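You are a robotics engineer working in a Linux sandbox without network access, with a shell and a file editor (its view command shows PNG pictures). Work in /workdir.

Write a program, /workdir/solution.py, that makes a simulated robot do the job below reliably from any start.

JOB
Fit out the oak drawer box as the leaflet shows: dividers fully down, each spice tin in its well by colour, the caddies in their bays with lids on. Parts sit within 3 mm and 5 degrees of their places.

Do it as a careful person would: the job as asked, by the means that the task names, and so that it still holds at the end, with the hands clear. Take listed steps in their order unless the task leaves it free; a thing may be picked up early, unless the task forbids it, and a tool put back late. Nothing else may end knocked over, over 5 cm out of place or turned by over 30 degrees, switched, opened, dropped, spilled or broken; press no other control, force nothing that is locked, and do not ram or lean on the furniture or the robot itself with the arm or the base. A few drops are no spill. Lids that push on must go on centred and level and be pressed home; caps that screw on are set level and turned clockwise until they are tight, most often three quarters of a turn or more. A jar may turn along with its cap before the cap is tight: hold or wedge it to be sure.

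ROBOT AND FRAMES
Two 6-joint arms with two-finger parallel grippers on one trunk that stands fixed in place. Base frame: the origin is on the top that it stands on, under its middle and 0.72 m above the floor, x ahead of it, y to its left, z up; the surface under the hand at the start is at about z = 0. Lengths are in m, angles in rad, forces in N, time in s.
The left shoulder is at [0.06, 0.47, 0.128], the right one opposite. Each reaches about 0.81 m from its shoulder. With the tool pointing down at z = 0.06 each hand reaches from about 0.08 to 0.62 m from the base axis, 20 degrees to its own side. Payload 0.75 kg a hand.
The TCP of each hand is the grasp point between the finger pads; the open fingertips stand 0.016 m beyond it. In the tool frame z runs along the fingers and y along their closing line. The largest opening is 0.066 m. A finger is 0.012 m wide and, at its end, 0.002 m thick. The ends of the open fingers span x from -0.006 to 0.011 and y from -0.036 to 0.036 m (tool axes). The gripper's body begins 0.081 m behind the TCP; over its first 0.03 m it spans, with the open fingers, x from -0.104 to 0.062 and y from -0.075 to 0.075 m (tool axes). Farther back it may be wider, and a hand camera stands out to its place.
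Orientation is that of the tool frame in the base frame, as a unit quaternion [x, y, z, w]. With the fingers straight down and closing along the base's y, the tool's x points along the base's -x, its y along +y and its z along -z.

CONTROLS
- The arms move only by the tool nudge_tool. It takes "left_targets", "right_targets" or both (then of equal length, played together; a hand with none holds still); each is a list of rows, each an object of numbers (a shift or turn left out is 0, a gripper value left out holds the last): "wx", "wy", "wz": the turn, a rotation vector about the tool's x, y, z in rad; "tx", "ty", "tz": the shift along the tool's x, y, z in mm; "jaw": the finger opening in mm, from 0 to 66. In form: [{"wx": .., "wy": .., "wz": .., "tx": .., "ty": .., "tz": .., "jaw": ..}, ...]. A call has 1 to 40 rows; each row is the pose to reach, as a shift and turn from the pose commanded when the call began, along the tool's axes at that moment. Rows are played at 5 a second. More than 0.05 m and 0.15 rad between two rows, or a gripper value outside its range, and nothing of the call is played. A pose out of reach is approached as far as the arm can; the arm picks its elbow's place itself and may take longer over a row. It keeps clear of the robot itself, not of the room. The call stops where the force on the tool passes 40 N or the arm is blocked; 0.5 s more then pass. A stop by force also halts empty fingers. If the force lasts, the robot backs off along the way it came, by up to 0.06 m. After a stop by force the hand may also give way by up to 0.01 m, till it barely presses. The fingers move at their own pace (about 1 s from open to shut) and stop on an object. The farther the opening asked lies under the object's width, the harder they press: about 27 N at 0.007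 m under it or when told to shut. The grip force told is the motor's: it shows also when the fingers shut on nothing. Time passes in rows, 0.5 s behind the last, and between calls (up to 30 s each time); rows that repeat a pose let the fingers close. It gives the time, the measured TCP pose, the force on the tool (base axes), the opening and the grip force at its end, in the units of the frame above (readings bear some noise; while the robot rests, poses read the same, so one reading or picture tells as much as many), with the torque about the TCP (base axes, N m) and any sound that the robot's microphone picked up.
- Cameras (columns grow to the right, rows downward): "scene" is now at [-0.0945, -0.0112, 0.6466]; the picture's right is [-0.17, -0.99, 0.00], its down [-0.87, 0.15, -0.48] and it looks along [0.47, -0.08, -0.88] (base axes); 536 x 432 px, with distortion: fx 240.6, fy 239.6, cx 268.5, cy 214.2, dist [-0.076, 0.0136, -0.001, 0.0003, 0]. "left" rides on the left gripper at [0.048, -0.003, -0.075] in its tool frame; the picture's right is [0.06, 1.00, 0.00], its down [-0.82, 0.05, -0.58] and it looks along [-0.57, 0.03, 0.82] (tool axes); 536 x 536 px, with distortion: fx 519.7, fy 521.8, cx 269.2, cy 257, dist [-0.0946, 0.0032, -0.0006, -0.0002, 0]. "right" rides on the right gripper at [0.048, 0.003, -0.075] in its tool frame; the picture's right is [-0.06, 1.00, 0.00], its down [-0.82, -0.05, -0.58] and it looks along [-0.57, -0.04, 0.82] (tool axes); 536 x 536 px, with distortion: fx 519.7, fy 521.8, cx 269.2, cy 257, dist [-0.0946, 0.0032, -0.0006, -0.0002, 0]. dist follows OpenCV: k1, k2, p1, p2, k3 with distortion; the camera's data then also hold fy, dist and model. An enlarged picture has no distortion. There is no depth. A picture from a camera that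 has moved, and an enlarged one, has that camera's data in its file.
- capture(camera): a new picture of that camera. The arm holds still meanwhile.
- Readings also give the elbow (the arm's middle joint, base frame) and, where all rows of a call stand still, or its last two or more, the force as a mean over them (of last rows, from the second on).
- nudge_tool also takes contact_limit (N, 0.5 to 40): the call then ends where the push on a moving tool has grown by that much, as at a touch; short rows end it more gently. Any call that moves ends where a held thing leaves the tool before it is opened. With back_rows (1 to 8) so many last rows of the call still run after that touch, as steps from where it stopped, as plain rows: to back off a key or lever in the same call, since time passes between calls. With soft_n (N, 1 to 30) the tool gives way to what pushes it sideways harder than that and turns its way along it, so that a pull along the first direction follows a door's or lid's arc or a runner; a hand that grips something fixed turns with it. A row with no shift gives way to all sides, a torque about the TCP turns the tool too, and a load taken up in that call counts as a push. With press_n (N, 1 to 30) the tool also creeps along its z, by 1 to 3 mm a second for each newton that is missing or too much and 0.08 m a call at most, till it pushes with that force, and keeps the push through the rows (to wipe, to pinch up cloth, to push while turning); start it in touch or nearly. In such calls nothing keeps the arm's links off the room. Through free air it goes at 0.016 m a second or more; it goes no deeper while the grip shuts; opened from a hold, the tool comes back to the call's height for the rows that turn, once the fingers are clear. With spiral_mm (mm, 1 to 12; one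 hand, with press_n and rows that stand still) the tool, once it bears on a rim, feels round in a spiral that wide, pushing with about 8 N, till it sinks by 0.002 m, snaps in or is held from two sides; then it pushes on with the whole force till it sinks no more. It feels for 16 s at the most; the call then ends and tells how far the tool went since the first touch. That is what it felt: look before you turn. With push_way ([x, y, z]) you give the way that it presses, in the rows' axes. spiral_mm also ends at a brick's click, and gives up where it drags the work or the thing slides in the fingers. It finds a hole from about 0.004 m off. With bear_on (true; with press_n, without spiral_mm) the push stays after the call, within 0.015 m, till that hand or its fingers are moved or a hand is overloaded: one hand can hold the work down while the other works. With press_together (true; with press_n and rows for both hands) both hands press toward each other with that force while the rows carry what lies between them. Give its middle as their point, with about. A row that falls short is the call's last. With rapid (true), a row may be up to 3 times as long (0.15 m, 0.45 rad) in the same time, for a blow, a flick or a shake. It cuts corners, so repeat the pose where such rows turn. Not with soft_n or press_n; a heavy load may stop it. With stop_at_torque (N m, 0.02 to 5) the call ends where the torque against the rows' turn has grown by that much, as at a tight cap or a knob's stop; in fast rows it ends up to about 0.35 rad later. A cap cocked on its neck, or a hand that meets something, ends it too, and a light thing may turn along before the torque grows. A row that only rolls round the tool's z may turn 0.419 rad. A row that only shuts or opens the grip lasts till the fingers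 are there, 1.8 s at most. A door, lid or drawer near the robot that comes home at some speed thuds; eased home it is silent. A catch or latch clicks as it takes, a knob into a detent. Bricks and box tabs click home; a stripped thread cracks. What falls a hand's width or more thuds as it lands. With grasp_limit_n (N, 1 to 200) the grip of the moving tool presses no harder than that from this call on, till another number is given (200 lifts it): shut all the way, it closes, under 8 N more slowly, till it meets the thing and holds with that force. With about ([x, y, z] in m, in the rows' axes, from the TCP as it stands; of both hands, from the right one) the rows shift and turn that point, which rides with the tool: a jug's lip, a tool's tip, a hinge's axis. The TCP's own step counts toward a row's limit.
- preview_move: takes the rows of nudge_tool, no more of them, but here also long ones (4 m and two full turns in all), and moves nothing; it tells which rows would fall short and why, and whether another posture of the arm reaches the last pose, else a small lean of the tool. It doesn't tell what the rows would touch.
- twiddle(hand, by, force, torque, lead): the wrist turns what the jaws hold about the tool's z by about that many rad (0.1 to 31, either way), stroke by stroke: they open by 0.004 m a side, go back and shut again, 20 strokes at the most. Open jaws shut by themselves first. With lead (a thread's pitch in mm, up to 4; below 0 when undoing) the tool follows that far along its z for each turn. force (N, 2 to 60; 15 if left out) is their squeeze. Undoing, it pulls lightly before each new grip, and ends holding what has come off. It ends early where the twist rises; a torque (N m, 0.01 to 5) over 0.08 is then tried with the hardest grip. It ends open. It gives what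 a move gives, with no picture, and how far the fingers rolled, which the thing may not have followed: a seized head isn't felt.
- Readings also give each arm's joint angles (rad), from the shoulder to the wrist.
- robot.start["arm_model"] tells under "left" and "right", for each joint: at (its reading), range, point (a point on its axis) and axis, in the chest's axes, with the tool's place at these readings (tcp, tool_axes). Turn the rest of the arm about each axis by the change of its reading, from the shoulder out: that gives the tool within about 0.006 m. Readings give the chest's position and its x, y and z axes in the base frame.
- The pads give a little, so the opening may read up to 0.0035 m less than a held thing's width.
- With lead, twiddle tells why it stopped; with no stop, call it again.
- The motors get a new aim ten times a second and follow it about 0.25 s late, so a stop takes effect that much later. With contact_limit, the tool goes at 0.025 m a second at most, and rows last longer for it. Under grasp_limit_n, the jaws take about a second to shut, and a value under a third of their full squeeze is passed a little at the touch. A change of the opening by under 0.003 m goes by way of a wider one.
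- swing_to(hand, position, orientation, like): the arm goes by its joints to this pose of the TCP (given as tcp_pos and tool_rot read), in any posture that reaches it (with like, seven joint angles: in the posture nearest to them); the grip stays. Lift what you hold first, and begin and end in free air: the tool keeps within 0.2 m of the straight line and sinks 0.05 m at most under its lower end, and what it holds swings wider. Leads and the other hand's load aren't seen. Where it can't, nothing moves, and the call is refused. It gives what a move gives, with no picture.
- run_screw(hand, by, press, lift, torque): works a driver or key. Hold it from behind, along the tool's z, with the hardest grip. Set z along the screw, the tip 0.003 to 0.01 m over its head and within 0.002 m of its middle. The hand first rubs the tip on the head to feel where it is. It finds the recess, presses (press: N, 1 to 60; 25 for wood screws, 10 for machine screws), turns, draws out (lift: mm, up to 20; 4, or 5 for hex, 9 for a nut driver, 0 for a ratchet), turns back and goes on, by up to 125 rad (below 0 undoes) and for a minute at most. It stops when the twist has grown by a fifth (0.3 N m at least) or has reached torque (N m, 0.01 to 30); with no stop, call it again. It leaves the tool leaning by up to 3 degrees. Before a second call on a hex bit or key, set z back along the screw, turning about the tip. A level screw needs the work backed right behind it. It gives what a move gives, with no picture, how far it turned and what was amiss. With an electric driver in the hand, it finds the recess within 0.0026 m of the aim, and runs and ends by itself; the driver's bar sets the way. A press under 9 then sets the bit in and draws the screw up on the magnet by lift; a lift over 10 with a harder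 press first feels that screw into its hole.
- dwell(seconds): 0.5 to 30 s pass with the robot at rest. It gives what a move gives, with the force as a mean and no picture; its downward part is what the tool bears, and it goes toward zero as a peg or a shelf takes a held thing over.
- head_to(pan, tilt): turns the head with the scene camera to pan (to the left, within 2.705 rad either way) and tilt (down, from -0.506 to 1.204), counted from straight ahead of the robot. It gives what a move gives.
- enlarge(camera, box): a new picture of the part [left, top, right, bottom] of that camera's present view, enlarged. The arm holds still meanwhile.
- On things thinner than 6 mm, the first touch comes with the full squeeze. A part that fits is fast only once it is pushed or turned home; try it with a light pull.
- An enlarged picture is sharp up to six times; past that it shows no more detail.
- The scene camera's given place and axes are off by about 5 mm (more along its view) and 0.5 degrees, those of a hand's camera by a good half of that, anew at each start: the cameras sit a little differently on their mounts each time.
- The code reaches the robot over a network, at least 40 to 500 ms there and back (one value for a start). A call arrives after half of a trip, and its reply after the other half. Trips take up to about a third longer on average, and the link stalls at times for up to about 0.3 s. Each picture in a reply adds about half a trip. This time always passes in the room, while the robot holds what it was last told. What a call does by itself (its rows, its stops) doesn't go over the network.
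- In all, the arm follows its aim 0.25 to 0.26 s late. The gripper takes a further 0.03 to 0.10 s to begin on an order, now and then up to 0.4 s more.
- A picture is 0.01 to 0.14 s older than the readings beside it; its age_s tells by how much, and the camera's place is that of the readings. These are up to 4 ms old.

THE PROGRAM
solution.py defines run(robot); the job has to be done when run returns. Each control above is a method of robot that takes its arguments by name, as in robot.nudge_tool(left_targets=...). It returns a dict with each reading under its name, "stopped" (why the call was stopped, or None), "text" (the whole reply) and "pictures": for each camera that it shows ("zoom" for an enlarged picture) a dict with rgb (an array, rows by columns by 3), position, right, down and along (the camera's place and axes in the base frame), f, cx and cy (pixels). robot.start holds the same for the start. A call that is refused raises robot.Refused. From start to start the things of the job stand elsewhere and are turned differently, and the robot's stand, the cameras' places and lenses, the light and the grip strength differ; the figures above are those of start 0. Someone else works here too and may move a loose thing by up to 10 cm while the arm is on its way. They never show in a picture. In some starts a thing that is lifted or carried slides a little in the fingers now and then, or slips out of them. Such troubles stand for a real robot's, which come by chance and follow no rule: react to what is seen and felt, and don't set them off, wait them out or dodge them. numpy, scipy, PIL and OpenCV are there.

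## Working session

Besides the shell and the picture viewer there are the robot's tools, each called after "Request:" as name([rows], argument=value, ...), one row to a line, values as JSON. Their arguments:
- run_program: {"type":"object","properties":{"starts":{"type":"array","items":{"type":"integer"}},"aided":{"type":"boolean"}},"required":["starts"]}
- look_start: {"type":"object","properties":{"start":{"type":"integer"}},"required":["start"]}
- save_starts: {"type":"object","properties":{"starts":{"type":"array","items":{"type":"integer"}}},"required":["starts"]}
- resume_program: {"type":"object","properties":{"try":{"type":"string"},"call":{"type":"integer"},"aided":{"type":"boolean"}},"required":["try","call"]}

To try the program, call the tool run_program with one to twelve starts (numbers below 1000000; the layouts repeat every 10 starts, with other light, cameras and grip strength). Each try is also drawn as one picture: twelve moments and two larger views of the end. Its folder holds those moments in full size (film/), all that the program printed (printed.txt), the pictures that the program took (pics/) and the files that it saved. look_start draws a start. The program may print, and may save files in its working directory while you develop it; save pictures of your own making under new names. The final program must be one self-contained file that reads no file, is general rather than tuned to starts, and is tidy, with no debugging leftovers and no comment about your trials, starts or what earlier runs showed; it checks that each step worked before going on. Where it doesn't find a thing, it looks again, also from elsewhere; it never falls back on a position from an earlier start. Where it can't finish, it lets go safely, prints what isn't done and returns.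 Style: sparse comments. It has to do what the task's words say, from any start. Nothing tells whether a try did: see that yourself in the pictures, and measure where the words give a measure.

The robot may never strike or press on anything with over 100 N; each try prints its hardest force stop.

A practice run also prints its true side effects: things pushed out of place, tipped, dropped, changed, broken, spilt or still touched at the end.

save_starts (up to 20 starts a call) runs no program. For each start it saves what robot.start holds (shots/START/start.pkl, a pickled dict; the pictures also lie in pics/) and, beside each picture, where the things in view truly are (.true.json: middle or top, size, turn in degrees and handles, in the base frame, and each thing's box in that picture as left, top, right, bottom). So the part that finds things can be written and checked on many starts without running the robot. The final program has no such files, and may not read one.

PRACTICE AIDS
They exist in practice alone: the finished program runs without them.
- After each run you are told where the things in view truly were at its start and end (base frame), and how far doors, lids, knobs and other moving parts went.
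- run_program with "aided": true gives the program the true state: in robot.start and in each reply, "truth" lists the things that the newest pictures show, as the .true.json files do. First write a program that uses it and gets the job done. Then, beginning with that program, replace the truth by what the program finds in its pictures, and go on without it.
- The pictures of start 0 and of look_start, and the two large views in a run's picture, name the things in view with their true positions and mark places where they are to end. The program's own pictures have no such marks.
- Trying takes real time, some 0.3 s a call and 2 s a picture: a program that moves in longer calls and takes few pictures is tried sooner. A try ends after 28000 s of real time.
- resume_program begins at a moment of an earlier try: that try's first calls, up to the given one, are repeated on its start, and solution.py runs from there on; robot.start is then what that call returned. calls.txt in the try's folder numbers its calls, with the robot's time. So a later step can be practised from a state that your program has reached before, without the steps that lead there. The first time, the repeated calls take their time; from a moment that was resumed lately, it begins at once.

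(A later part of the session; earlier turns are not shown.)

```bash
cd /workdir && cat src/g_plan.py
```

```text
# ---------------------------------------------------------------- choosing grips

CRUISE = 0.105
PAD_X = 2.5 * MM

# first and last are (arm, grasp) and goal is (host, seat); without a goal the part only changes grip.
Plan = namedtuple("Plan", "cost first meeting last goal stop")
# Shut fingertips aim that deep below the point and then move along the way.
Stroke = namedtuple("Stroke", "point way depth")


def block_points(shape, step=14 * MM):
    out = []
    for lo, hi in shape.blocks:
        axes = [np.linspace(a, b, 1 + math.ceil((b - a) / step)) for a, b in zip(lo, hi)]
        P = np.stack(np.meshgrid(*axes), -1).reshape(-1, 3)
        out.append(P[((P == lo) | (P == hi)).any(1)])
    return np.concatenate(out)


def finger_points():
    """Rim of the finger on the +y side, with its pad, from the tip to the root."""
    profile = np.array([(0, -3, 9, 0, 2), (14, -7, 11.5, 0, 8), (51, -20, 18.3, 5, 25.3), (63, -24, 31, 6, 27),
                        (90, -18, 18, 7, 27)])
    out = []
    for h in (0, 3, 6, 9, 12, 16, 20, 25, 31, 37, 44, 51, 63, 76, 90):
        x0, x1, y0, y1 = [np.interp(h, profile[:, 0], column) for column in profile.T[1:]]
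        out += [(x, y, TIP / MM - h) for x in np.linspace(x0, x1, 3 + (h > 18) * 2) for y in (y0, y1)]
    return np.array(out) * MM


FINGER_POINTS = finger_points()
BODY_POINTS = np.r_[block_points(PALM), block_points(LENS)]
FOREARM_POINTS = block_points(FOREARM, 30 * MM)


def hand_points(jaw):
    one = FINGER_POINTS + (0, jaw / 2, 0)
    return np.r_[one, one * (1, -1, 1), BODY_POINTS]


def clearance(points, H, solids):
    """Room between points of the hand and the solids, less an allowance that grows away from the fingertips."""
    P = apply(H, points)
    room = P[:, 2]
    for shape, T in solids:
        room = np.minimum(room, shape.distance(apply(inv(T), P)))
    return float((room - 0.05 * (TIP - points[:, 2])).min())


class Grasp:
    """The fingertips lie at `tip` (mm, part's frame), or `deeper` than that; at yaw 0 they close along the part's y."""

    def __init__(self, tip, yaw, pitch, width, cost, deeper=0):
        self.T = pose(np.array(tip) * MM) @ rz(yaw * DEG) @ DOWN @ ry(pitch * DEG) @ shift(-PAD_X, 0, deeper * MM - TIP)
        self.width, self.cost = width * MM, cost + (pitch / 35) ** 2
        self.wide, self.loose = min(OPEN, self.width + 22 * MM), self.width + 5 * MM
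        self.give = np.eye(4)  # how the grip changes as the fingers shut

    def turned(self, F):
        """The same grip on another side of the part."""
        other = copy.copy(self)
        other.T = F @ self.T
        return other

    def narrowed(self):
        """The same grip with the fingers barely open, for tight places."""
        other = copy.copy(self)
        other.wide, other.cost = self.width + 6 * MM, self.cost + 3
        return other

    def holds(self, arm):
        return -4.2 * MM < arm.width - self.width < 5 * MM

    def palm(self):
        return apply(self.T, (-0.024, 0, -0.09))

    def from_above(self, T):
        return T[2, :3] @ self.T[:3, 2] < -0.5


ACROSS, ALONG = (90, -90), (0, 180)


def grasps(kind):
    leans = (0, -10, 10, -20, 20, -30, 30)
    if kind in ("dark", "twin", "cross"):
        places = {"twin": (0, -12, 12, -56, 56, -70, 70, -82, 82)}.get(kind, (0, -12, -28, -46, 46, -64, 64, -82, 82, -100, 100))
        return [Grasp((0, y, 15), a, p, 8, (y / 60) ** 2) for y in places for a in ACROSS for p in leans]
    if kind == "rack":
        return [Grasp((0, 0, 6), a, p, 52, 0) for a in ALONG for p in leans[:5]]
    if kind == "tin":
        return [Grasp((0, 0, z), a, p, 40, (z - 38) / 10)
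                for z in (38, 42, 46) for a in range(0, 360, 15) for p in leans[:5]]
    if kind == "lid":
        return [Grasp(np.r_[6 * math.sin(p * DEG) * rz(a * DEG)[:2, 0], 13.5 + abs(p) / 12], a, p, 14, 0)
                for a in range(0, 360, 15) for p in leans]
    leans += (-40, 40)
    return ([Grasp((0, y, 43), a, p, 56, abs(y) / 60) for y in (0, -20, 20) for a in ACROSS for p in leans]
            + [Grasp((x, y, 43), a, p, 5, 0.3 + abs(y) / 40)
               for x in (-25.5, 25.5) for y in (0, -15, 15) for a in ACROSS for p in leans]
            + [Grasp((x, y, 43), a, p, 5, 0.6 + abs(x) / 40)
               for x in (0, -8, 8) for y in (-41.5, 41.5) for a in ALONG for p in leans])


def rescue_grasps(kind):
    """Grips for a part that has fallen over: slanting ones to stand it up, and others to shift it as it lies."""
    slants, quarter = (-55, -45, -35, 35, 45, 55), about_middle(SHAPES[kind], ry(90 * DEG))
    if kind == "caddy":
        outer = [Grasp((0, y, 40), a, p, 55, 1 + abs(y) / 60) for y in (0, -22, 22) for a in ACROSS for p in (0, -20, 20, -45, 45)]
        return ([Grasp((x, y, 42), a, p, 5, 0.6) for x in (-10, 10) for y in (-41.5, 41.5) for a in ALONG for p in slants]
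                + [g.turned(F) for g in outer for F in flips(kind)])
    if kind == "tin":
        out = [Grasp((0, 0, z), a, p, 40, cost, deeper) for z, cost, deeper in ((40, 0, 7), (51, 2, 4))
               for a in ACROSS + ALONG for p in slants]
        out += [Grasp((0, 0, 30), a, p, 40, 1, 7).turned(quarter) for a in ALONG for p in (0, -20, 20)]
        out += [Grasp((0, 0, z), a, p, 60, 3).turned(quarter) for z in (34, 41) for a in ACROSS for p in (0, -15, 15)]
    elif kind in ("dark", "twin", "cross"):
        out = [Grasp((0, y, z), a, p, 40, abs(y) / 15 + z / 20).turned(quarter)
               for y in (0, -14, -42, 42) for z in (17.3, 12) for a in ACROSS for p in (0, -10, 10)]
        for g in out:
            g.wide = 50 * MM
        out += [Grasp((0, y, 30), a, p, 8, 3 + abs(y) / 20) for y in (0, -15) for a in ACROSS for p in (0, -20, 20)]
    else:
        out = []
    return [g.turned(F) for g in out for F in flips(kind)[:2]]


def righting_grasps(kind):
    """Grips askew on a leaning divider's upper edge, which stand it up as the fingers shut."""
    out = [Grasp((0, 0, 0), a, p, 8, abs(roll) / 40, 7).turned(shift(z=31 * MM) @ ry(roll * DEG))
           for a in ACROSS for p in (0, -20, 20) for roll in (-40, -20, 20, 40)]
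    for g in out:
        roll = math.atan(g.T[0, 2] / g.T[2, 2])
        g.give = inv(g.T) @ shift(z=27 * MM) @ ry(-roll) @ shift(z=-31 * MM) @ g.T
    return [g.turned(F) for g in out for F in flips(kind)[:2]]


def side_by_side(first, second, room):
    """For each pair of holds, whether the two hands may be able to have them at once."""
    (a, u, i), (b, v, j) = [map(np.array, zip(*[(g.palm(), g.T[:3, 2], arm.outward) for arm, g in holds]))
                            for holds in (first, second)]
    return (np.linalg.norm(a[:, None] - b, axis=2) > room) & (u @ v.T > -0.5) & (i[:, None] != j)


def upright(T):
    return T[2, 2] > 0.9


def before_grip(T, g, height):
    """Where the hand comes from: from above, or along its fingers if the part is not upright."""
    H = T @ g.T
    return raised(H, height) if upright(T) else H @ shift(z=height / H[2, 2])


def alike(kind):
    """The turns that leave a part looking the same."""
    step = {"tin": 15, "rack": 180, "caddy": 180, "lid": 180}.get(kind, 360)
    return [rz(a * DEG) for a in range(0, 360, step)]


def raised(T, height):
    return shift(z=height) @ T


def strain(arm, H):
    """How awkward a pose is for the arm; infinite where it is not safely within reach."""
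    q = arm.rough_joints(H)
    if q is None or (q < Q_LOW + (0.1, 0.1, 0.2, 0.3, 0.4, 0.15)).any() or (q > Q_HIGH - (0.1, 0.1, 0.2, 0.3, 0.06, 0.15)).any():
        return math.inf
    wrist = H[:3, 3] - HAND * H[:3, 2]
    if max(wrist[0], wrist[1] * arm.outward) < 0.07:  # behind the head's pole
        return math.inf
    leaning_back = 0.025 * math.cos(q[1]) - 0.32 * math.sin(q[1])
    elbow = abs(SHOULDER[arm.name][1] - leaning_back * math.sin(q[0])) + 0.04 * abs(math.cos(q[0]))
    cramped = max(0.0, elbow + 0.08 - arm.side_limit) / 0.01
    return 2 * max(0.0, 1.0 - q[2]) ** 2 + 0.02 * q[5] ** 2 + 2 * max(0.0, 0.8 - q[4]) ** 2 + cramped ** 2


def jutting(arm, H):
    """How far the hand is too close to the side of the room."""
    return max(0.0, (apply(H, BODY_POINTS)[:, 1] * arm.outward).max() + 0.015 - arm.side_limit)


def crowding(room, wanted):
    return math.inf if room < 0.3 * MM else 2 * max(0.0, 1 - room / wanted) ** 2


def cheapest(plans):
    best = min(plans, key=lambda p: p.cost, default=None)
    if best is None or best.cost == math.inf:
        raise Stuck("no way to grip it")
    return best


class Planner:
    """Picks hands and grips for one part, with a hand-over or a stop on the way where one grip cannot do it all."""

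    def __init__(self, world, thing):
        self.world, self.thing = world, thing
        options = grasps(thing.kind)
        if thing.ways:
            options += rescue_grasps(thing.kind)
            options += [g.narrowed() for g in options]
        usable = [g for g in options if clearance(hand_points(g.wide), raised(g.T, 1), [(thing.shape, shift(z=1))]) > 1.5 * MM]
        self.holds = [(arm, g) for arm in world.arms for g in usable]
        self.solids = [(t.shape, t.at()) for t in world.things() if t is not thing] + world.fixtures
        self.solids.append((HANDLE, world.box.at()))
        self.known = {}

    def room(self, H, jaw):
        key = (H.round(4) + 0.0).tobytes(), jaw
            near = [(s, T) for s, T in self.solids if s.distance(apply(inv(T), H[None, :3, 3]))[0] < 0.17]
            self.known[key] = clearance(hand_points(jaw), H, near)

    def hidden(self, T, holds):
        """The share of the part's outline that the hands hide from the scene camera."""
        shape, back = self.thing.shape, inv(self.world.head.cam)
        P = apply(back @ T, shape.edges(inv(back @ T)[:3, 3])[0][::9])
        P = P[unhidden(P, [(shape, back @ T, SNUG)])]
        solids = [(s, back @ S, 2 * MM) for arm, g in holds
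                  for s, S in arm_solids(arm.name, T @ g.T, arm.rough_joints(T @ g.T), g.width)]
        return 1 - unhidden(P, solids).mean()

    @staticmethod
    def reach(arm, T, g):
        if not g.from_above(T):
            return math.inf
        poses = [T @ g.T, raised(T @ g.T, CRUISE - T[2, 3])] + ([] if upright(T) else [before_grip(T, g, 0.075)])
        return max(strain(arm, H) for H in poses)

    def picking(self, arm, g, T, shut=False):
        cost = self.reach(arm, T, g)
        if cost < math.inf:
            upper, fore, _, _, H = links(arm.name, arm.rough_joints(T @ g.T))
            own = min(clearance(BODY_POINTS, H, [(UPPER_ARM, upper)] + self.world.fixtures) - 8 * MM,
                      POLE.distance(apply(fore, FOREARM_POINTS)).min() - 25 * MM)
            base = KEEP_OUT.distance(apply(shift(*-SHOULDER[arm.name][:2]) @ H, hand_points(OPEN))).min()
            cost += 4 * crowding(base + 6 * MM, 22 * MM) + (jutting(arm, T @ g.T) / 0.015) ** 2
            cost += crowding(self.room(T @ g.T, 0.0 if shut else g.wide), 8 * MM) + crowding(own, 25 * MM)
            if not upright(T):
                cost += max(crowding(self.room(before_grip(T, g, height), g.wide), 5 * MM) for height in (0.02, 0.045))
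        return cost

    def misses(self, H):
        return sum(np.less(apart(H, tried), (0.012, 0.2)).all() for tried in self.thing.missed)

    def overhang(self, arm, g):
        """Grows steeply as the part's weight gets the leverage to turn it in the fingers."""
        lever = (3.2 if self.thing.kind == "twin" else 2.7) * MM * arm.squeeze
        return (abs(apply(g.T, (PAD_X, 0, TIP))[1]) / lever) ** 8

    def placing(self, arm, g, goals):
        best = math.inf, None
        for goal in goals:
            T = goal[0].at() @ goal[1]
            key = arm.name, ((T @ g.T).round(4) + 0.0).tobytes()
                cost = 2 * self.reach(arm, T, g)
                if cost < math.inf:
                    cost += crowding(self.room(T @ g.T, g.loose), 4 * MM)
                if cost < math.inf:
                    cost += 1.5 * self.hidden(raised(T, 0.04), [(arm, g)])
                if cost < math.inf and self.thing in self.world.dividers:  # these may turn in the fingers
                    cost += 2.5 * any(strain(arm, raised(T, 0.06) @ g.T @ ry(a * DEG)) == math.inf for a in (-7, 7))
                self.known[key] = cost
            if self.known[key] < best[0]:
                best = self.known[key], goal
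        return best[0] + self.overhang(arm, g), best[1]

    def still_fits(self, arm):
        """Whether the part can reach its place as it now lies in the fingers."""
        H = self.thing.place() @ self.thing.grasp.T
        return self.room(H, self.thing.grasp.loose) > -1.5 * MM and arm.joints(raised(H, -6 * MM)) is not None

    def stroking(self, strokes):
        """For the first stroke that shut fingertips can follow: the hand, its pose on the point, and the stroke."""
        options = [(arm, Grasp((0, 0, 0), a, p, 0, 0)) for arm in self.world.arms for a in range(0, 360, 15)
                   for p in (0, -15, 15, -30)]
        for stroke in strokes[:40]:
            path = [pose(p) for p in np.linspace(stroke.point, stroke.point + stroke.way, 30)]
            costs = [sum(self.picking(arm, g, T, True) + g.cost for T in (path[0], path[-1])) for arm, g in options]
            for cost, (arm, g) in sorted(zip(costs, options), key=lambda x: x[0]):
                if cost < math.inf and all(self.room(T @ g.T, 0.0) > MM for T in path[1:-1]):
                    return arm, path[0] @ g.T, stroke
        raise Stuck("no way to get at it")

    def drags(self):
        """Strokes on the part's top or against its end that take it to where it can be gripped; the best first."""
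        shape, T = self.thing.shape, self.thing.at()
        axis = T[:2, 1 if self.thing in self.world.dividers else np.abs(T[2, :3]).argmin()]
        middle, sunk, found = corners(shape, T).mean(0), self.world.overlap(self.thing, raised(T, 2 * MM)), []

        def surface(start, way):
            P = start + np.outer(np.arange(130) * MM, way)
            return P[shape.distance(apply(inv(T), P)) < 0][-1:]

        for way in (rz(a * DEG)[:3, :2] @ axis for a in range(0, 360, 90)):
            tops = [p for ahead in (0, 0.085, 0.112, -0.085) for p in surface(middle + ahead * way, (0, 0, 1))]
            for distance in (0.006, 0.014, 0.025, 0.04, 0.065, 0.09, 0.12, 0.16, 0.2, 0.24):
                B = pose(way * distance) @ T
                if self.world.overlap(self.thing, raised(B, 2 * MM)) > sunk + 0.6 * distance or not 0.08 < B[0, 3] < 0.58:
                    break
                room = min(s.distance(apply(inv(S), [middle + way * distance]))[0] for s, S in self.solids)
                cost = min([30 - 200 * min(room, 0.05)] + [self.picking(arm, g, B) + g.cost for arm, g in self.holds])
                found += [(cost + 30 * distance, Stroke(p, way * distance, 7 * MM)) for p in tops]
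                found += [(cost + 30 * distance - 3, Stroke(p - 0.012 * way, way * (distance + 8 * MM), 0.0))
                          for p in surface(middle, -way)]
        return [stroke for _, stroke in sorted(found, key=lambda x: x[0])]

    def meeting(self, giver, g, taker, h):
        """The part's pose for passing it from one hand to the other, with its cost."""
        def hand(T, grasp):
            return arm_solids("left", T @ grasp.T, np.zeros(6), grasp.wide)[:4]

        high = shift(z=1)
        for a, b in ((g, h), (h, g)):
            if any(clearance(hand_points(a.wide), high @ a.T @ shift(z=-d), hand(high, b)) < 18 * MM for d in (0, 0.05)):
                return math.inf, None
        between = -g.T[:3, 2] - h.T[:3, 2]
        roll = ry(-math.atan2(between[0], between[2]))
        spots = [shift(x, y, CRUISE) @ rz(a * DEG) @ roll for x in (0.24, 0.3, 0.36) for y in (-0.05, 0, 0.05)
                 for a in range(0, 360, 20)]
        best = math.inf, None
        for cost, T in sorted(((sum(strain(arm, T @ grasp.T @ shift(z=-0.05)) + strain(arm, T @ grasp.T)
                                    for arm, grasp in ((giver, g), (taker, h))) / 2, T) for T in spots), key=lambda x: x[0]):
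            if cost >= best[0]:
                break
            for (arm, a), (second, b) in (((giver, g), (taker, h)), ((taker, h), (giver, g))):
                solids = arm_solids(second.name, T @ b.T, second.rough_joints(T @ b.T), b.wide) + self.world.fixtures
                H = T @ a.T @ shift(z=-0.05)
                fore = links(arm.name, arm.rough_joints(T @ a.T))[1]
                room = min([clearance(BODY_POINTS, homeward(arm, H, d), solids) for d in (0.03, 0.07, 0.12)]
                           + [s.distance(apply(inv(S) @ fore, FOREARM_POINTS)).min() for s, S in solids])
                cost += crowding(room - 15 * MM, 20 * MM) + 0.1 * strain(arm, homeward(arm, H, 0.12))
            cost += self.hidden(T, [(giver, g), (taker, h)])
            if cost < best[0]:
                best = cost, T
        return best

    def by_hand_over(self, picks, places, limit):
        """Plans that pass the part into a grip that places it, or from which further passes lead to one."""
        givers, takers = list(picks), list(places)
        onward = direct = np.array([places[hold][0] + hold[1].cost for hold in takers])
        detour = np.array([8 + g.cost + self.overhang(arm, g) for arm, g in takers])
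        for _ in range(2):
            further = np.where(side_by_side(takers, takers, 0.195), onward, math.inf).min(1)
            onward = np.where(direct < math.inf, direct, detour + further)
        pairs = [(2 + picks[givers[i]] + 0.25 * givers[i][1].cost + onward[j], givers[i], takers[j])
                 for i, j in np.argwhere(side_by_side(givers, takers, 0.15))]
        found = []
        for cost, a, b in sorted(pairs, key=lambda x: x[0])[:2500]:
            if cost >= limit or len(found) == 4:
                break
            extra, T = self.meeting(*a, *b)
            if T is not None:
                found.append(Plan(cost + extra, a, T, b, places[b][1], None))
                limit = min(limit, cost + extra)
        return found

    def stands_clear(self, T, room):
        outline = edge_points(self.thing.shape, T)[::5]
        return all(s.distance(apply(inv(S), outline)).min() > room for s, S in self.solids)

    def free_spots(self):
        """Level places with room for the part: those most evenly within both arms' reach, and its old place."""
        thing, box = self.thing, self.world.box.at()
        P = np.array([(x, y, 0.005) for x in np.arange(0.06, 0.53, 0.02) for y in np.arange(-0.22, 0.23, 0.02)])
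        P = sorted(P, key=lambda p: math.hypot(p[0] - 0.06, abs(p[1]) + 0.47))
        held = thing.parent in self.world.arms
        lay = thing.origin if held else thing.at()
        if not upright(lay):
            old = corners(thing.shape, lay).mean(0)
            P = [(old[0] + x, old[1] + y, 0.005) for x, y in ((0, 0), (-0.06, 0), (0, 0.06), (0, -0.06))] + P
        P = np.array(P)
        room = np.min([s.distance(apply(inv(T), P)) for s, T in self.solids], 0)
        radius = min(0.055, np.linalg.norm(corners(thing.shape, np.eye(4))[0, :2]))
        spots = []
        for p in P[room > radius + 0.018]:
            if len(spots) < (8 if upright(lay) else 11) and all(np.linalg.norm(p[:2] - T[:2, 3]) > 0.05 for T in spots):
                spots.append(shift(*p[:2]))
        spots = [T @ rz(a * DEG) for T in spots for a in range(0, 360, 30)]
        spots = [(0.0, T) for T in spots if self.stands_clear(T, 15 * MM)]
        if not upright(lay):
            sides = [resting(thing.shape, turn(axis, a * DEG)) for axis in (1, 0)[:1 + (thing.kind == "caddy")] for a in ACROSS]
            spots += [(8.0, T @ side) for _, T in spots for side in sides]
        elif held and self.stands_clear(raised(lay, 20 * MM * (thing in self.world.dividers)), 4 * MM):
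            spots += [(0.0, lay @ S) for S in alike(thing.kind) + [rz(math.pi)]]
        if thing.kind == "caddy":
            spots += [(1.5, box @ shift(BAYS[1][0, 3], y, 48 * MM) @ rz(a * DEG)) for y in (-0.03, -0.065) for a in ACROSS]
        return spots

    def by_stop(self, picks, places):
        """Plans that set the part down where it can next be gripped for its place, or for standing it up."""
        placers = {hold: cost for hold, (cost, _) in places.items() if cost < math.inf}
        righters = {hold: 0.0 for hold in self.holds if hold[1].from_above(np.eye(4))}
        outer = {hold: cost for hold, cost in picks.items() if hold[1].width > 0.03}
        ranked = [sorted(((c + h[1].cost, h) for h, c in costs.items()), key=lambda x: x[0])
                  for costs in (picks, placers, outer, righters)]
        found = []
        for cost, T in self.free_spots():
            chosen = []
            for options in ranked[:2] if upright(T) else ranked[2:]:
                if cost < min([math.inf] + [p.cost - 2 for p in found]):
                    options = [x for x in options if x[1][1].from_above(T)][:60]
                    options = sorted(options, key=lambda x: x[0] + self.reach(x[1][0], T, x[1][1]))[:4]
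                    c, hold = min(((c + self.picking(*h, T), h) for c, h in options), key=lambda x: x[0], default=(math.inf, None))
                    cost += 0.8 * c
                    chosen.append(hold)
            if len(chosen) == 2:
                found.append(Plan(2 + cost, chosen[0], None, chosen[0], None, T))
        return found

    def by_letting_go(self, arm, g):
        """Plans that put down a held part as upright as the hand allows, best where it came from."""
        R = ry(135 * DEG * (g.T[2, 2] > 0.7))
        axis = np.cross((R @ g.T)[:3, 2], (0, 0, -1)) + 1e-9
        R = pose(R=rot(axis / np.linalg.norm(axis) * max(0.0, math.acos(-0.999 * (R @ g.T)[2, 2]) - 0.7))) @ R
        lowest = min(corners(self.thing.shape, R)[:, 2].min(), clearance(hand_points(g.wide), R @ g.T, []) - 4 * MM)
        spots = [T @ raised(R, -lowest) for cost, T in self.free_spots() if cost == 0]
        costs = [20 + self.picking(arm, g, T) + 3 * (apart(T, self.thing.origin)[0] > 0.01) for T in spots]
        return [Plan(cost, (arm, g), None, (arm, g), None, T) for cost, T in zip(costs, spots)]

    def by_righting(self):
        holds = [(arm, g) for arm in self.world.arms for g in righting_grasps(self.thing.kind)]
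        return [Plan(self.picking(*h, self.thing.at()) + h[1].cost, h, None, h, None, None) for h in holds]

    def plan(self, goals):
        thing = self.thing
        goals = [(host, seat @ S) for host, seat in goals for S in alike(thing.kind)]
        if thing.parent in self.world.arms:
            picks = {(thing.parent, thing.grasp): 0.0}
        else:
            T = thing.at()
            picks = {(arm, g): self.picking(arm, g, T) + self.overhang(arm, g) + 1.5 * self.misses(T @ g.T) ** 1.7
                     for arm, g in self.holds}
        picks = {hold: cost for hold, cost in picks.items() if cost < math.inf}
        places = {hold: self.placing(*hold, goals) for hold in picks}
        spent = 30 * (thing.failures >= 2)
        plans = [Plan(picks[h] + h[1].cost + cost + spent, h, None, h, goal, None) for h, (cost, goal) in places.items()]
        direct = min([math.inf] + [p.cost for p in plans])
        if picks and direct > (20 if thing.stops or thing.parent else 4.5):
            places = {hold: self.placing(*hold, goals) for hold in self.holds}
            if thing in self.world.dividers:
                plans += self.by_hand_over(picks, places, direct)
            else:
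                plans += self.by_stop(picks, places)
        if thing.parent in self.world.arms and all(p.cost > 20 for p in plans):
            plans += self.by_letting_go(thing.parent, thing.grasp)
        elif thing in self.world.dividers and not picks:
            plans = self.by_righting()
        return cheapest(plans)
```

```bash
cd /workdir && cat src/h_job.py
```

```text
# ---------------------------------------------------------------- paths

def eased(rows):
    s = np.arange(1, rows + 1) / rows
    return 0.5 * s + 0.25 * (1 - np.cos(math.pi * s))


def line(A, B, step=0.02):
    d = gap(B, A)
    rows = math.ceil(max(np.linalg.norm(d[:3]) / step, np.linalg.norm(d[3:]) / 0.07, 1e-6))
    return [moved(A, d * s) for s in eased(rows)]


def arc(arm, A, B):
    """A level swing about the shoulder that turns the tool the way its wrist allows."""
    qa, qb = arm.joints(A), arm.joints(B)
    if qa is None or qb is None:
        raise Trouble(f"out of the {arm.name} arm's reach")
    yaw = qb[0] - qa[0] - qb[5] + qa[5]
    yaw += wrap(yaw_of(B @ inv(A)) - yaw)
    tilt = rotvec((rz(-yaw) @ B @ inv(A))[:3, :3])
    wrists = [T[:3, 3] - HAND * T[:3, 2] - SHOULDER[arm.name] for T in (A, B)]
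    a, b = [np.array([math.hypot(w[0], w[1]), math.atan2(w[1], w[0]), T[2, 3]]) for w, T in zip(wrists, (A, B))]

    def at(s):
        r, bearing, z = a + (b - a) * s
        R = rz(yaw * s)[:3, :3] @ rot(tilt * s) @ A[:3, :3]
        p = SHOULDER[arm.name] + (r * math.cos(bearing), r * math.sin(bearing), 0) + HAND * R[:, 2]
        return pose((p[0], p[1], z), R)

    steps = np.array([apart(at(s), at(s + 0.1)) for s in np.arange(10) / 10]).max(0) * 10
    return [at(s) for s in eased(max(1, math.ceil(max(steps / (0.022, 0.085)))))]


def inboard(arm, H, allowed=0.0):
    return shift(y=-arm.outward * max(0.0, jutting(arm, H) - allowed)) @ H


def off_pole(arm, H, points):
    """H, shifted forward until the points pass the head's pole with room to spare."""
    x, y, _ = apply(H, points).T
    return shift(max(0.0, (0.1 - np.hypot(np.maximum(0.0, y * arm.outward), 0.05) - x).max())) @ H


def leaned(arm, H, angle):
    """H, turned about the fingertips so that the wrist comes nearer to the shoulder."""
    tip = apply(H, (PAD_X, 0, TIP))
    axis = np.cross(tip - SHOULDER[arm.name], (0, 0, 1))
    return pose(tip, rot(axis / np.linalg.norm(axis) * angle)) @ pose(-tip) @ H


def off_base(thing):
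    """The shift that frees a part which lies against an arm's base."""
    for p in SHOULDER.values():
        T = shift(*-p[:2]) @ thing.at()
        if KEEP_OUT.distance(edge_points(thing.shape, T)).min() < 0:
            return shift(*T[:2, 3] / np.linalg.norm(T[:2, 3]) * 9 * MM, 2 * MM)
    return np.eye(4)


def hinged(spread, thing):
    """Covariance of a held thing's pose from deviations about the fingertips."""
    return pivoted(spread, thing.local[:3, 3] - (PAD_X, 0, 0.6 * TIP), np.eye(3))


# A part goes in by stages, each past a gate: the height (mm) at which it could catch on an edge.
# Waypoints are offsets from its place in the box's axes: x, y, z in mm and a tilt in degrees.
# It passes one edge with room to spare, then leans on that side to pass the opposite one.
Stage = namedtuple("Stage", "gate waypoints look")


def stages(thing):
    kind = thing.kind
    if kind in ("dark", "cross"):
        k = 1 if thing.grasp.T[1, 3] > -5 * MM else -1
        route = [Stage(54, [(0, 1.2 * k, 61.2, 2.2 * k), (0, 1.2 * k, 53.5, 2.2 * k), (0, -1.8 * k, 53, 2.2 * k),
                            (0, -1.8 * k, 46, 1.0 * k)], True)]
        route += [Stage(19.5, [(0, 0, 22, 0), (0, 0, 14, 0)], False)] * (kind == "cross")
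    elif kind == "twin":
        route = [Stage(54, [(1.5, 0, 56.5, 0), (1.5, 0, 49, 0)], True),
                 Stage(40, [(-1.8, 0, 42.5, 0), (-1.8, 0, 35, 0)], True)]
    elif kind == "rack":
        route = [Stage(54, [(-3, 2.5, 62, 2.2), (-3, 2.5, 53.5, 2.2), (-3, -2.5, 53, 2.2), (-3, -2.5, 47, 0.5)], False),
                 Stage(40, [(3, 0, 43, 0), (3, 0, 34, 0)], True)]
    elif kind == "caddy":
        x = 3 * (thing.seat[0, 3] < GROOVES[0] * MM)
        route = [Stage(54, [(x, -3, 58, 0), (x, -3, 47, 0)], False), Stage(40, [(-x, 2.8, 43, 0), (-x, 2.8, 34, 0)], False)]
    elif kind == "tin":
        route = [Stage(22, [(0, 0, 24.5, 0), (0, 0, 17, 0)], False)]
    else:
        route = [Stage(6, [(0, 0, 8.5, 0), (0, 0, 1.5, 0)], True)]
    return route


# ---------------------------------------------------------------- the job

FINGERTIP = np.array([[0, 0, TIP]])
IN_HAND = np.array([2 * MM, 0.5 * MM, 1.5 * MM, 0.02, 0.04, 0.02])
PECKS = [(0, 0)] * 3 + [(0.9, 0.9), (-0.9, -0.9), (0.9, -0.9), (-0.9, 0.9)]


class Job:
    def __init__(self, robot):
        self.world = World(robot)
        self.box = self.world.box

    def travel(self, arm, B, jaw=None, rest=2):
        """Up to cruising height, across, and down to B."""
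        held = self.world.held(arm)
        low = np.r_[corners(held.shape, held.local) if held else FINGERTIP, BODY_POINTS]
        bulk = np.r_[edge_points(held.shape, held.local) if held else low, hand_points(arm.width)]
        A = arm.at()
        clear = off_base(held) @ A if held else A
        height = np.clip(self.world.tallest() + 0.012, CRUISE - 0.01, CRUISE + 0.04)
        up, over = [raised(T, max(0.0, height - apply(T, low)[:, 2].min())) for T in (clear, B)]
        if arm.joints(up) is None:
            up = next((H for H in (leaned(arm, up, a * DEG) for a in range(4, 30, 4)) if strain(arm, H) < math.inf), up)
        via = [off_pole(arm, inboard(arm, H, max(jutting(arm, A), jutting(arm, B))), bulk) for H in arc(arm, up, over)[:-1]]
        across = [H for P, Q in zip([up] + via, via + [over]) for H in (line(P, Q) if apart(P, Q)[0] > 0.032 else [Q])]
        lift = [clear] * (apart(A, clear)[0] > MM).item() + line(clear, up, 0.012)
        arm.follow(lift + across + line(over, B, 0.012), jaw, rest, rest == 2)

    def park(self, arm):
        """Out of the way, with the hand camera on the box."""
        p = np.array([0.24, SHOULDER[arm.name][1], 0.27])
        bearing = math.atan2(*(self.box.at()[:3, 3] - p)[1::-1])
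        H = shift(*p) @ rz(bearing) @ DOWN @ ry(-0.35)
        if max(apart(arm.at(), H)) > 0.05:
            self.travel(arm, H, rest=1)
        if arm.jaw < OPEN and not self.world.held(arm):
            arm.grip(OPEN, 2)

    def calibrate(self, arm):
        """Finds where the hand camera sits and how the joints are off, from a few views of the box."""
        centre = self.box.at()[:3, 3] + (0, 0, 0.03)
        bearing = math.atan2(*(centre - SHOULDER[arm.name])[1::-1])
        shots = []
        for swivel, pitch, jaw in ((-0.6, 0.3, OPEN), (0.0, 0.1, 0.05), (0.6, 0.3, OPEN)):
            for lean, distance in ((0, 0.3), (0.1, 0.32), (0.2, 0.34), (0.3, 0.4)):
                R = rz(bearing + arm.outward * swivel) @ DOWN @ ry(-pitch - lean)
                H = shift(*centre) @ R @ pose(-distance * arm.camera[:3, 2] - arm.camera[:3, 3])
                if strain(arm, H) < 0.3:
                    self.travel(arm, raised(H, max(0.0, 0.13 - H[2, 3])), jaw)
                    shots.append((arm.picture(), arm.q, arm.width))
                    break
        arm.grip(0.0, 3)  # tells how hard the fingers can squeeze
        self.park(arm)
        shots.append((arm.picture(), arm.q, arm.width))

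        def fingers(width):
            return lambda p: [("finger", FINGERS[k], inv(p["camera"]) @ shift(y=k * width / 2), SNUG) for k in (-1, 1)]

        fit = Fit({"camera": Unknown(arm.camera, [2 * MM] * 3 + [0.004] * 3)}, [(p, fingers(w)) for p, _, w in shots])
        if fit.solve(2):
            arm.camera = fit.poses["camera"]
        good = 0
        for picture, arm.q, arm.width in shots:
            fit = self.world.fit([picture], {arm: arm.spread()}, 3 if good else 8)
            if fit and fit.support()[1] > 0.55:
                self.world.accept(fit)
                good += 1
        return good >= 2

    def look_around(self):
        """Looks for missing things through the hand cameras, and from the head with the arms elsewhere."""
        world = self.world
        for bearing, radius in ((-75, 0.28), (-35, 0.26), (5, 0.2), (35, 0.2)):
            for arm in world.arms:
                if any(t.local is None for t in world.parts if t not in world.dividers) and not world.held(arm):
                    H = shift(*SHOULDER[arm.name][:2], 0.26) @ rz(arm.outward * bearing * DEG) @ shift(radius) @ DOWN
                    self.travel(arm, inboard(arm, H))
                    world.find_missing([Overhead(arm.picture())])
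                    world.find_missing(world.overview())
        for arm in world.arms:
            self.park(arm)

    def aim(self, arm, thing):
        """Makes sure through the hand camera that the thing lies as planned, and where exactly."""
        world, planned = self.world, thing.at()
        views = [arm.picture()]
        if thing.ways:
            views.append(world.zoom(corners(thing.shape, planned, 0.02)))
            world.tell_way_up(thing, views)
        fit = world.fit(views, {thing: thing.spread, **world.surroundings(thing, planned, views)}, 2)
        if not fit or fit.quality(thing.name) < (0.33 if thing.troubles else 0.42):
            world.refuted.append((thing.kind, planned))
            raise Lost("it is not where it was")
        others = [t.name for t in world.neighbours(thing, planned)]
        if thing.troubles % 2 == 0 and any(fit.support(name)[0] > 40 and fit.quality(name) < 0.25 for name in others):
            raise Trouble("something near it has moved")
        world.accept(fit)
        if apart(thing.at(), planned)[1] > 0.3:
            raise Trouble("it lies another way up")

    def pick(self, arm, thing, grasp):
        self.world.before = self.world.snapshot()
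        height = max(0.03, (0.112 if upright(thing.at()) else 0.1) - (thing.at() @ grasp.T)[2, 3])
        view = before_grip(thing.at(), grasp, height)
        aside = inboard(arm, shift(*(view[:3, :3] @ (0.025, 0, -0.03))[:2]) @ view)
        easy = strain(arm, aside) < strain(arm, view) + 0.5 and clearance(BODY_POINTS, aside, self.world.fixtures) > 0.02
        view = aside if easy and upright(thing.at()) else view
        thing.missed.append(thing.at() @ grasp.T)
        self.travel(arm, view, OPEN)
        self.aim(arm, thing)
        if thing.origin is None or (thing.parent is None and thing not in self.world.dividers):
            thing.origin = thing.at()
        above, near, H = [before_grip(thing.at(), grasp, h) for h in (height, 0.03, 0)]
        arm.follow(line(arm.at(), above) + line(above, near), grasp.wide)
        arm.settle(near, FINGERTIP, 2 * MM)
        arm.follow(line(near, H, 0.008))
        self.close(arm, thing, grasp)
        thing.missed.clear()

    def close(self, arm, thing, grasp):
        T = thing.at()
        if apart(arm.at(), T @ grasp.T)[0] > 7 * MM:
            raise Trouble("the fingers met something")
        arm.settle(T @ grasp.T, FINGERTIP, 1.2 * MM, 3)
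        arm.grip(max(0.0, grasp.width - 12 * MM), 3)
        if not grasp.holds(arm):
            raise Trouble("the grip missed")
        d = gap(inv(arm.at()) @ T @ grasp.T, np.eye(4)) * (1, 0, 1, 0, 1, 0)
        thing.grasp, thing.failures = copy.copy(grasp), 0
        thing.grasp.T = grasp.T @ grasp.give
        thing.parent, thing.local = arm, moved(np.eye(4), d) @ inv(thing.grasp.T)

    def measure(self, arm, thing, place):
        """Finds hand, held part and box in new pictures of all three cameras; gives these, or None if it cannot."""
        world, other = self.world, self.world.other(arm)
        if arm.width < thing.grasp.width and not thing.grasp.holds(arm):
            raise Dropped("it has left the fingers")
        area = np.r_[corners(thing.shape, thing.at(), 0.04), corners(thing.shape, place, 0.04)]
        close_by = apart(other.at(), thing.at())[0] < 0.2
        views = [arm.picture(), world.zoom(area), other.picture(None if close_by else area)]
        before, best, bar = thing.local, None, 0.33
        for attempt, (slid, pushed, effort) in enumerate(((1, 1, 3), (4, 16, 10), (2, 4, 6))):
            if attempt == 2:
                seeds = [shift(PAD_X, 0, 0.6 * TIP + slide) @ ry(pitch * DEG) @ rz(yaw * DEG) @ shift(-PAD_X, 0, -0.6 * TIP)
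                         @ before for pitch in range(-45, 46, 15) for slide in (-0.007, 0, 0.007) for yaw in (-12, 0, 12)]
                world.best_pose(thing, views[:2], seeds, lambda t: hinged(IN_HAND * 3, t))
            spreads = {arm: arm.spread(), other: other.spread(), thing: hinged(IN_HAND * slid, thing),
                       self.box: level(0.3 * MM * pushed, 0.002 * pushed)}
            if thing.host in world.parts:
                if thing.failures:  # the rack or caddy may be anywhere within its play
                    thing.host.local = thing.host.seat
                spreads[thing.host] = level((0.9 if thing.failures else 0.4) * MM, 0.004)
            fit = world.fit(views, spreads, effort)
            if fit and fit.quality(thing.name) > bar and (fit.support("box")[0] < 60 or fit.quality("box") > 0.45):
                best, bar = fit, fit.quality(thing.name) + 0.05
                if bar > 0.55:
                    break
        thing.local = before
        if best:
            world.accept(best)
            thing.grasp.T = inv(thing.local)
        return best and views

    def sight(self, arm, thing, place):
        views, seen = self.measure(arm, thing, place), thing.local
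        if not views:
            thing.failures += 1
            raise Trouble("lost sight of it or of the box")
        if thing.ways and thing in self.world.dividers:
            self.world.tell_way_up(thing, views)
            if apart(thing.local, seen)[1] > 1:
                thing.grasp.T = inv(thing.local)
                raise Trouble("it is held another way up")
            thing.local = seen

    def height(self, thing):
        """How far (mm) the part's highest end is above where it belongs."""
        feet = corners(thing.shape, np.eye(4))[:4]
        return (apply(thing.at(), feet) - apply(thing.place(), feet))[:, 2].max() / MM

    def wedged(self, thing):
        """Whether a divider has canted in its grooves; pushing on would only turn it in the fingers."""
        low_enough = self.height(thing) < (36 if thing.kind == "twin" else 44)
        return thing in self.world.dividers and low_enough and abs(thing.at()[2, 1]) > 2 * DEG

    def waypoint(self, thing, x, y, z, tilt):
        axes = self.box.at()[:3, :3]
        return moved(thing.place(), np.r_[axes @ (x, y, z) * MM, axes[:, 0] * tilt * DEG]) @ inv(thing.local)

    def sink(self, arm, thing, H, target):
        """Pushes on gently while the part keeps going down."""
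        for extra in (2, 4):
            before = self.height(thing)
            if before < target:
                break
            arm.follow([raised(H, -extra * MM)])
            if self.height(thing) > before - 0.8:
                break

    def hover(self, arm, thing, stage, peck):
        """Lines the part up above a stage's gate and gives the hand's poses through it."""
        poses = [self.waypoint(thing, x + peck[0], y + peck[1], z, tilt) for x, y, z, tilt in stage.waypoints]
        aligned = raised(poses[0], max(0.0, arm.at()[2, 3] - poses[0][2, 3] - 4 * MM))
        arm.follow(line(arm.at(), aligned, 0.006) + line(aligned, poses[0], 0.008))
        arm.settle(poses[0], corners(thing.shape, thing.local)[:4], 1.2 * MM)
        return poses

    def pass_stage(self, arm, thing, stage, attempt):
        poses = self.hover(arm, thing, stage, PECKS[attempt])
        if attempt and self.measure(arm, thing, thing.place()):  # the grip springs back once the load is off
            poses = self.hover(arm, thing, stage, PECKS[attempt])
        arm.follow([H for A, B in zip(poses, poses[1:]) for H in line(A, B, 2 * MM)])
        if thing.kind not in ("tin", "lid"):
            self.sink(arm, thing, poses[-1], stage.gate - 3.5)
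        if stage.look or self.height(thing) > stage.gate - 3.2:
            self.measure(arm, thing, thing.place())
        return self.height(thing) < stage.gate - 2

    def go_home(self, arm, thing):
        home = raised(thing.ideal(), -2.5 * MM) @ inv(thing.local)
        aligned = raised(home, max(0.0, arm.at()[2, 3] - home[2, 3] - 2 * MM))
        arm.follow(line(arm.at(), aligned, 0.003) + line(aligned, home, 0.005))
        self.sink(arm, thing, home, 1.2)
        if thing.kind != "lid":
            self.measure(arm, thing, thing.place())
        return self.height(thing) < (1.8 if thing in self.world.dividers else 3)

    def centre(self, arm, thing):
        """Eases a seated part into the middle of its play."""
        for _ in range(2):
            if math.dist(thing.at()[:2, 3], thing.ideal()[:2, 3]) > 1.2 * MM and self.height(thing) < 3:
                H = thing.ideal() @ inv(thing.local)
                arm.follow([raised(arm.at(), 2 * MM)] + [raised(H, z * MM) for z in (4, 4, 1.5, -0.5)])
                self.measure(arm, thing, thing.place())

    def lower_in(self, arm, thing):
        route = stages(thing)
        x, y, z, tilt = route[0].waypoints[0]
        self.travel(arm, self.waypoint(thing, x, y, 72 if thing.kind == "tin" else z + 12, tilt))
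        self.sight(arm, thing, thing.place())
        if not Planner(self.world, thing).still_fits(arm):
            raise Trouble("it has shifted in the fingers")
        for stage in route:
            if not any(self.pass_stage(arm, thing, stage, i) or self.wedged(thing) for i in range(len(PECKS))):
                thing.failures += 1
                for way in thing.ways[:1]:
                    way[1] -= 8
                raise Trouble("it did not go in")
        for _ in range(3):
            if self.wedged(thing) or self.go_home(arm, thing):
                break
        if thing.kind in ("rack", "tin", "caddy"):
            self.centre(arm, thing)

    def set_down(self, arm, thing, T):
        self.travel(arm, raised(T, 0.025) @ inv(thing.local))
        self.measure(arm, thing, T)
        H = raised(T, -2 * MM) @ inv(thing.local)
        arm.follow(line(arm.at(), raised(H, 0.022), 0.006) + line(raised(H, 0.022), H, 0.005))
        thing.stops += 1
        self.let_go(arm, thing, None)
        if np.abs(thing.local[2, :3]).max() < 0.98:
            raise Lost("it was put down askew")

    def let_go(self, arm, thing, parent):
        arm.follow([arm.at()], rest=0)
        thing.put(thing.at(), parent)
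        thing.failures = 0
        arm.grip(thing.grasp.loose, 2)
        self.park(arm)

    def hand_over(self, thing, giver, meeting, taker, grasp):
        wide = thing.grasp.wide
        self.travel(giver, meeting @ inv(thing.local))
        view = meeting @ grasp.T @ shift(z=-0.05)
        wait = homeward(taker, view, 0.12)
        self.travel(taker, wait, OPEN)
        try:
            taker.follow(line(wait, view))
            self.sight(giver, thing, meeting)
            H = thing.at() @ grasp.T
            near = H @ shift(z=-0.035)
            taker.follow(line(taker.at(), near), grasp.wide)
            taker.follow(line(near, H, 0.008))
            self.close(taker, thing, grasp)
        finally:
            free = giver if thing.parent is taker else taker
            free.grip(wide, 3)
            A = free.at()
            B = A @ shift(z=-0.05)
            free.follow(line(A, B, 0.012) + line(B, homeward(free, B, 0.12)), rest=0)
            self.park(free)

    def stroke(self, thing, strokes):
        """Makes the first of the strokes that is possible, and gives its way."""
        arm, H, (_, way, depth) = Planner(self.world, thing).stroking(strokes)
        above, down = raised(H, 0.02), raised(H, -depth)
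        self.travel(arm, above, 0.0)
        arm.settle(above, FINGERTIP, 1.5 * MM)
        arm.follow(line(above, down, 0.003) + line(down, pose(way) @ down, 0.003))
        self.park(arm)
        return way

    def press(self, thing):
        """Pushes down the higher end of a divider."""
        T = thing.at()
        end = apply(T, (0, 0.08 * np.clip(T[2, 1] / 0.01, -1, 1), 0.04))
        self.stroke(thing, [Stroke(end, np.zeros(3), (8 + 0.7 * min(self.height(thing), 12)) * MM)])

    def drag(self, thing):
        """Slides a fallen part out of a tight place."""
        thing.put(pose(self.stroke(thing, Planner(self.world, thing).drags())) @ thing.at(), thing.parent)

    def check(self, things):
        """Looks whether the parts sit at their places."""
        world = self.world
        views = world.views(np.concatenate([corners(t.shape, t.at(), 0.05) for t in things]))
        for thing in things:
            thing.done, felt, best, bar = False, thing.at(), None, 0.33
            for T, move, rise in ((thing.place(), 1, 0), (felt, 1, 1), (felt, 4, 4)):
                if move == 1 or bar < 0.55:
                    thing.put(T, self.box)
                    spreads = {thing: level(0.8 * MM * move, 0.01 * move, 2 * MM * rise, 0.012 * rise),
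                               self.box: level(0.5 * MM * move, 0.003 * move)}
                    fit = world.fit(views, {**spreads, **{arm: arm.spread() for arm in world.arms}}, 2 * move)
                    if fit and fit.quality(thing.name) > bar:
                        best, bar = fit, fit.quality(thing.name) + 0.04
            if best:
                world.accept(best)
                distance, angle = apart(thing.at(), thing.place())
                thing.done = distance < 2.8 * MM and angle < 4 * DEG and self.height(thing) < 2.2
            if thing.done:
                top = corners(thing.shape, thing.at())[4:].mean(0) - corners(thing.shape, thing.place())[4:].mean(0)
                swivel = wrap(yaw_of(thing.at()) - yaw_of(thing.place()))
                thing.put(moved(thing.place(), np.r_[top[:2], 0, 0, 0, swivel]), self.box)

    def open_goals(self, thing):
        world = self.world
        if thing.kind == "tin":
            goals = [(rack, inv(rack.seat) @ PLACES["tin"][world.tins.index(thing)]) for rack in [world.rack] if rack.done]
        elif thing.kind == "lid":
            goals = [(caddy, shift(z=48 * MM)) for caddy in world.caddies if caddy.done]
        else:
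            goals = [(self.box, seat) for seat in PLACES[thing.kind]]
        taken = [t.at() for t in world.parts if t.done and t.kind == thing.kind]
        return [(host, seat) for host, seat in goals if all(apart(host.at() @ seat, T)[0] > 0.01 for T in taken)]

    def fit_part(self, thing):
        """Takes a part one step on: into its place, or into a better grip."""
        try:
            plan = Planner(self.world, thing).plan(self.open_goals(thing))
        except Stuck:
            if thing.ways and thing.parent not in self.world.arms:
                self.drag(thing)
            raise
        arm, grasp = plan.first
        if thing.parent is not arm:
            self.pick(arm, thing, grasp)
        if plan.meeting is not None:
            self.hand_over(thing, arm, plan.meeting, *plan.last)
            arm = plan.last[0]
        if plan.stop is not None:
            self.set_down(arm, thing, plan.stop)
        if plan.goal is not None:
            thing.host, thing.seat = plan.goal
            self.lower_in(arm, thing)
            self.let_go(arm, thing, self.box)
            self.check([thing])
            for _ in range(3):
                if not thing.done and thing in self.world.dividers and self.height(thing) < (38 if thing.kind == "twin" else 48):
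                    self.press(thing)
                    self.check([thing])

    def recover(self, thing, trouble):
        world = self.world
        if isinstance(trouble, Dropped):
            thing.put(thing.at())
        for arm in world.arms:
            if not world.held(arm) and arm.jaw < arm.width - MM:
                arm.grip(min(OPEN, arm.width + 8 * MM), 3)
            self.park(arm)
        lost = isinstance(trouble, Lost) and thing.local is not None and thing.parent not in world.arms
        world.refresh(thing if lost else None)
        if thing.local is None:
            self.look_around()

    def complete(self, thing):
        trouble = Lost("it has not been seen") if thing.local is None else None
        patience = 7
        for _ in range(14):
            try:
                if trouble:
                    self.recover(thing, trouble)
                    trouble = None
                if thing.done or thing.local is None or not self.open_goals(thing):
                    return
                self.fit_part(thing)
            except Exception as new_trouble:
                trouble = new_trouble
                print(f"{thing.name}: {trouble}")
                thing.troubles += 1
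                patience -= {Stuck: 1, Blocked: 2}.get(type(trouble), 0)
                if patience <= 0:
                    return

    def begin(self):
        world = self.world
        for x, y in ((0.2, 0.517), (0.3, 0.55), (0.24, 0.45)):
            for arm in world.arms:
                arm.swing(shift(x, y * arm.outward, 0.26) @ DOWN)
            try:
                world.survey()
                break
            except Trouble as trouble:
                print(trouble)
        else:
            raise Trouble("the kit was not found")
        for arm in world.arms:
            if not any(self.calibrate(arm) for _ in range(2)):
                raise Trouble(f"the {arm.name} hand camera did not make out the box")
        self.look_around()

    def in_the_way(self, thing):
        """Whether the later parts cannot go in while this one is not in its place."""
        if thing in self.world.dividers or thing.parent is not None:
            return True
        return thing.last_seen is not None and apart(thing.last_seen[0], self.box.at())[0] < 0.24

    def fit_out(self):
        world = self.world
        for _ in range(3):
            for thing in world.parts:
                self.complete(thing)
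                if not thing.done and self.in_the_way(thing):
                    return
            for group in (world.tins, world.lids):
                if any(t.done for t in group):
                    self.check([t for t in group if t.done])
            if all(t.done for t in world.parts):
                return

    def finish(self):
        """Puts down whatever is still held and clears the hands."""
        for arm in self.world.arms * 3:
            thing = self.world.held(arm)
            try:
                if thing:
                    self.set_down(arm, thing, cheapest(Planner(self.world, thing).by_letting_go(arm, thing.grasp)).stop)
                elif self.box.local is not None:
                    self.park(arm)
            except Exception as trouble:
                print(f"{arm.name} arm: {trouble}")


def run(robot):
    job = Job(robot)
    try:
        job.begin()
        job.fit_out()
    except Exception as trouble:
        print(trouble)
    job.finish()
    left = [t.name for t in job.world.parts if not t.done]
    print("Not done: " + ", ".join(left) if left else "The drawer box is fitted out.")
```

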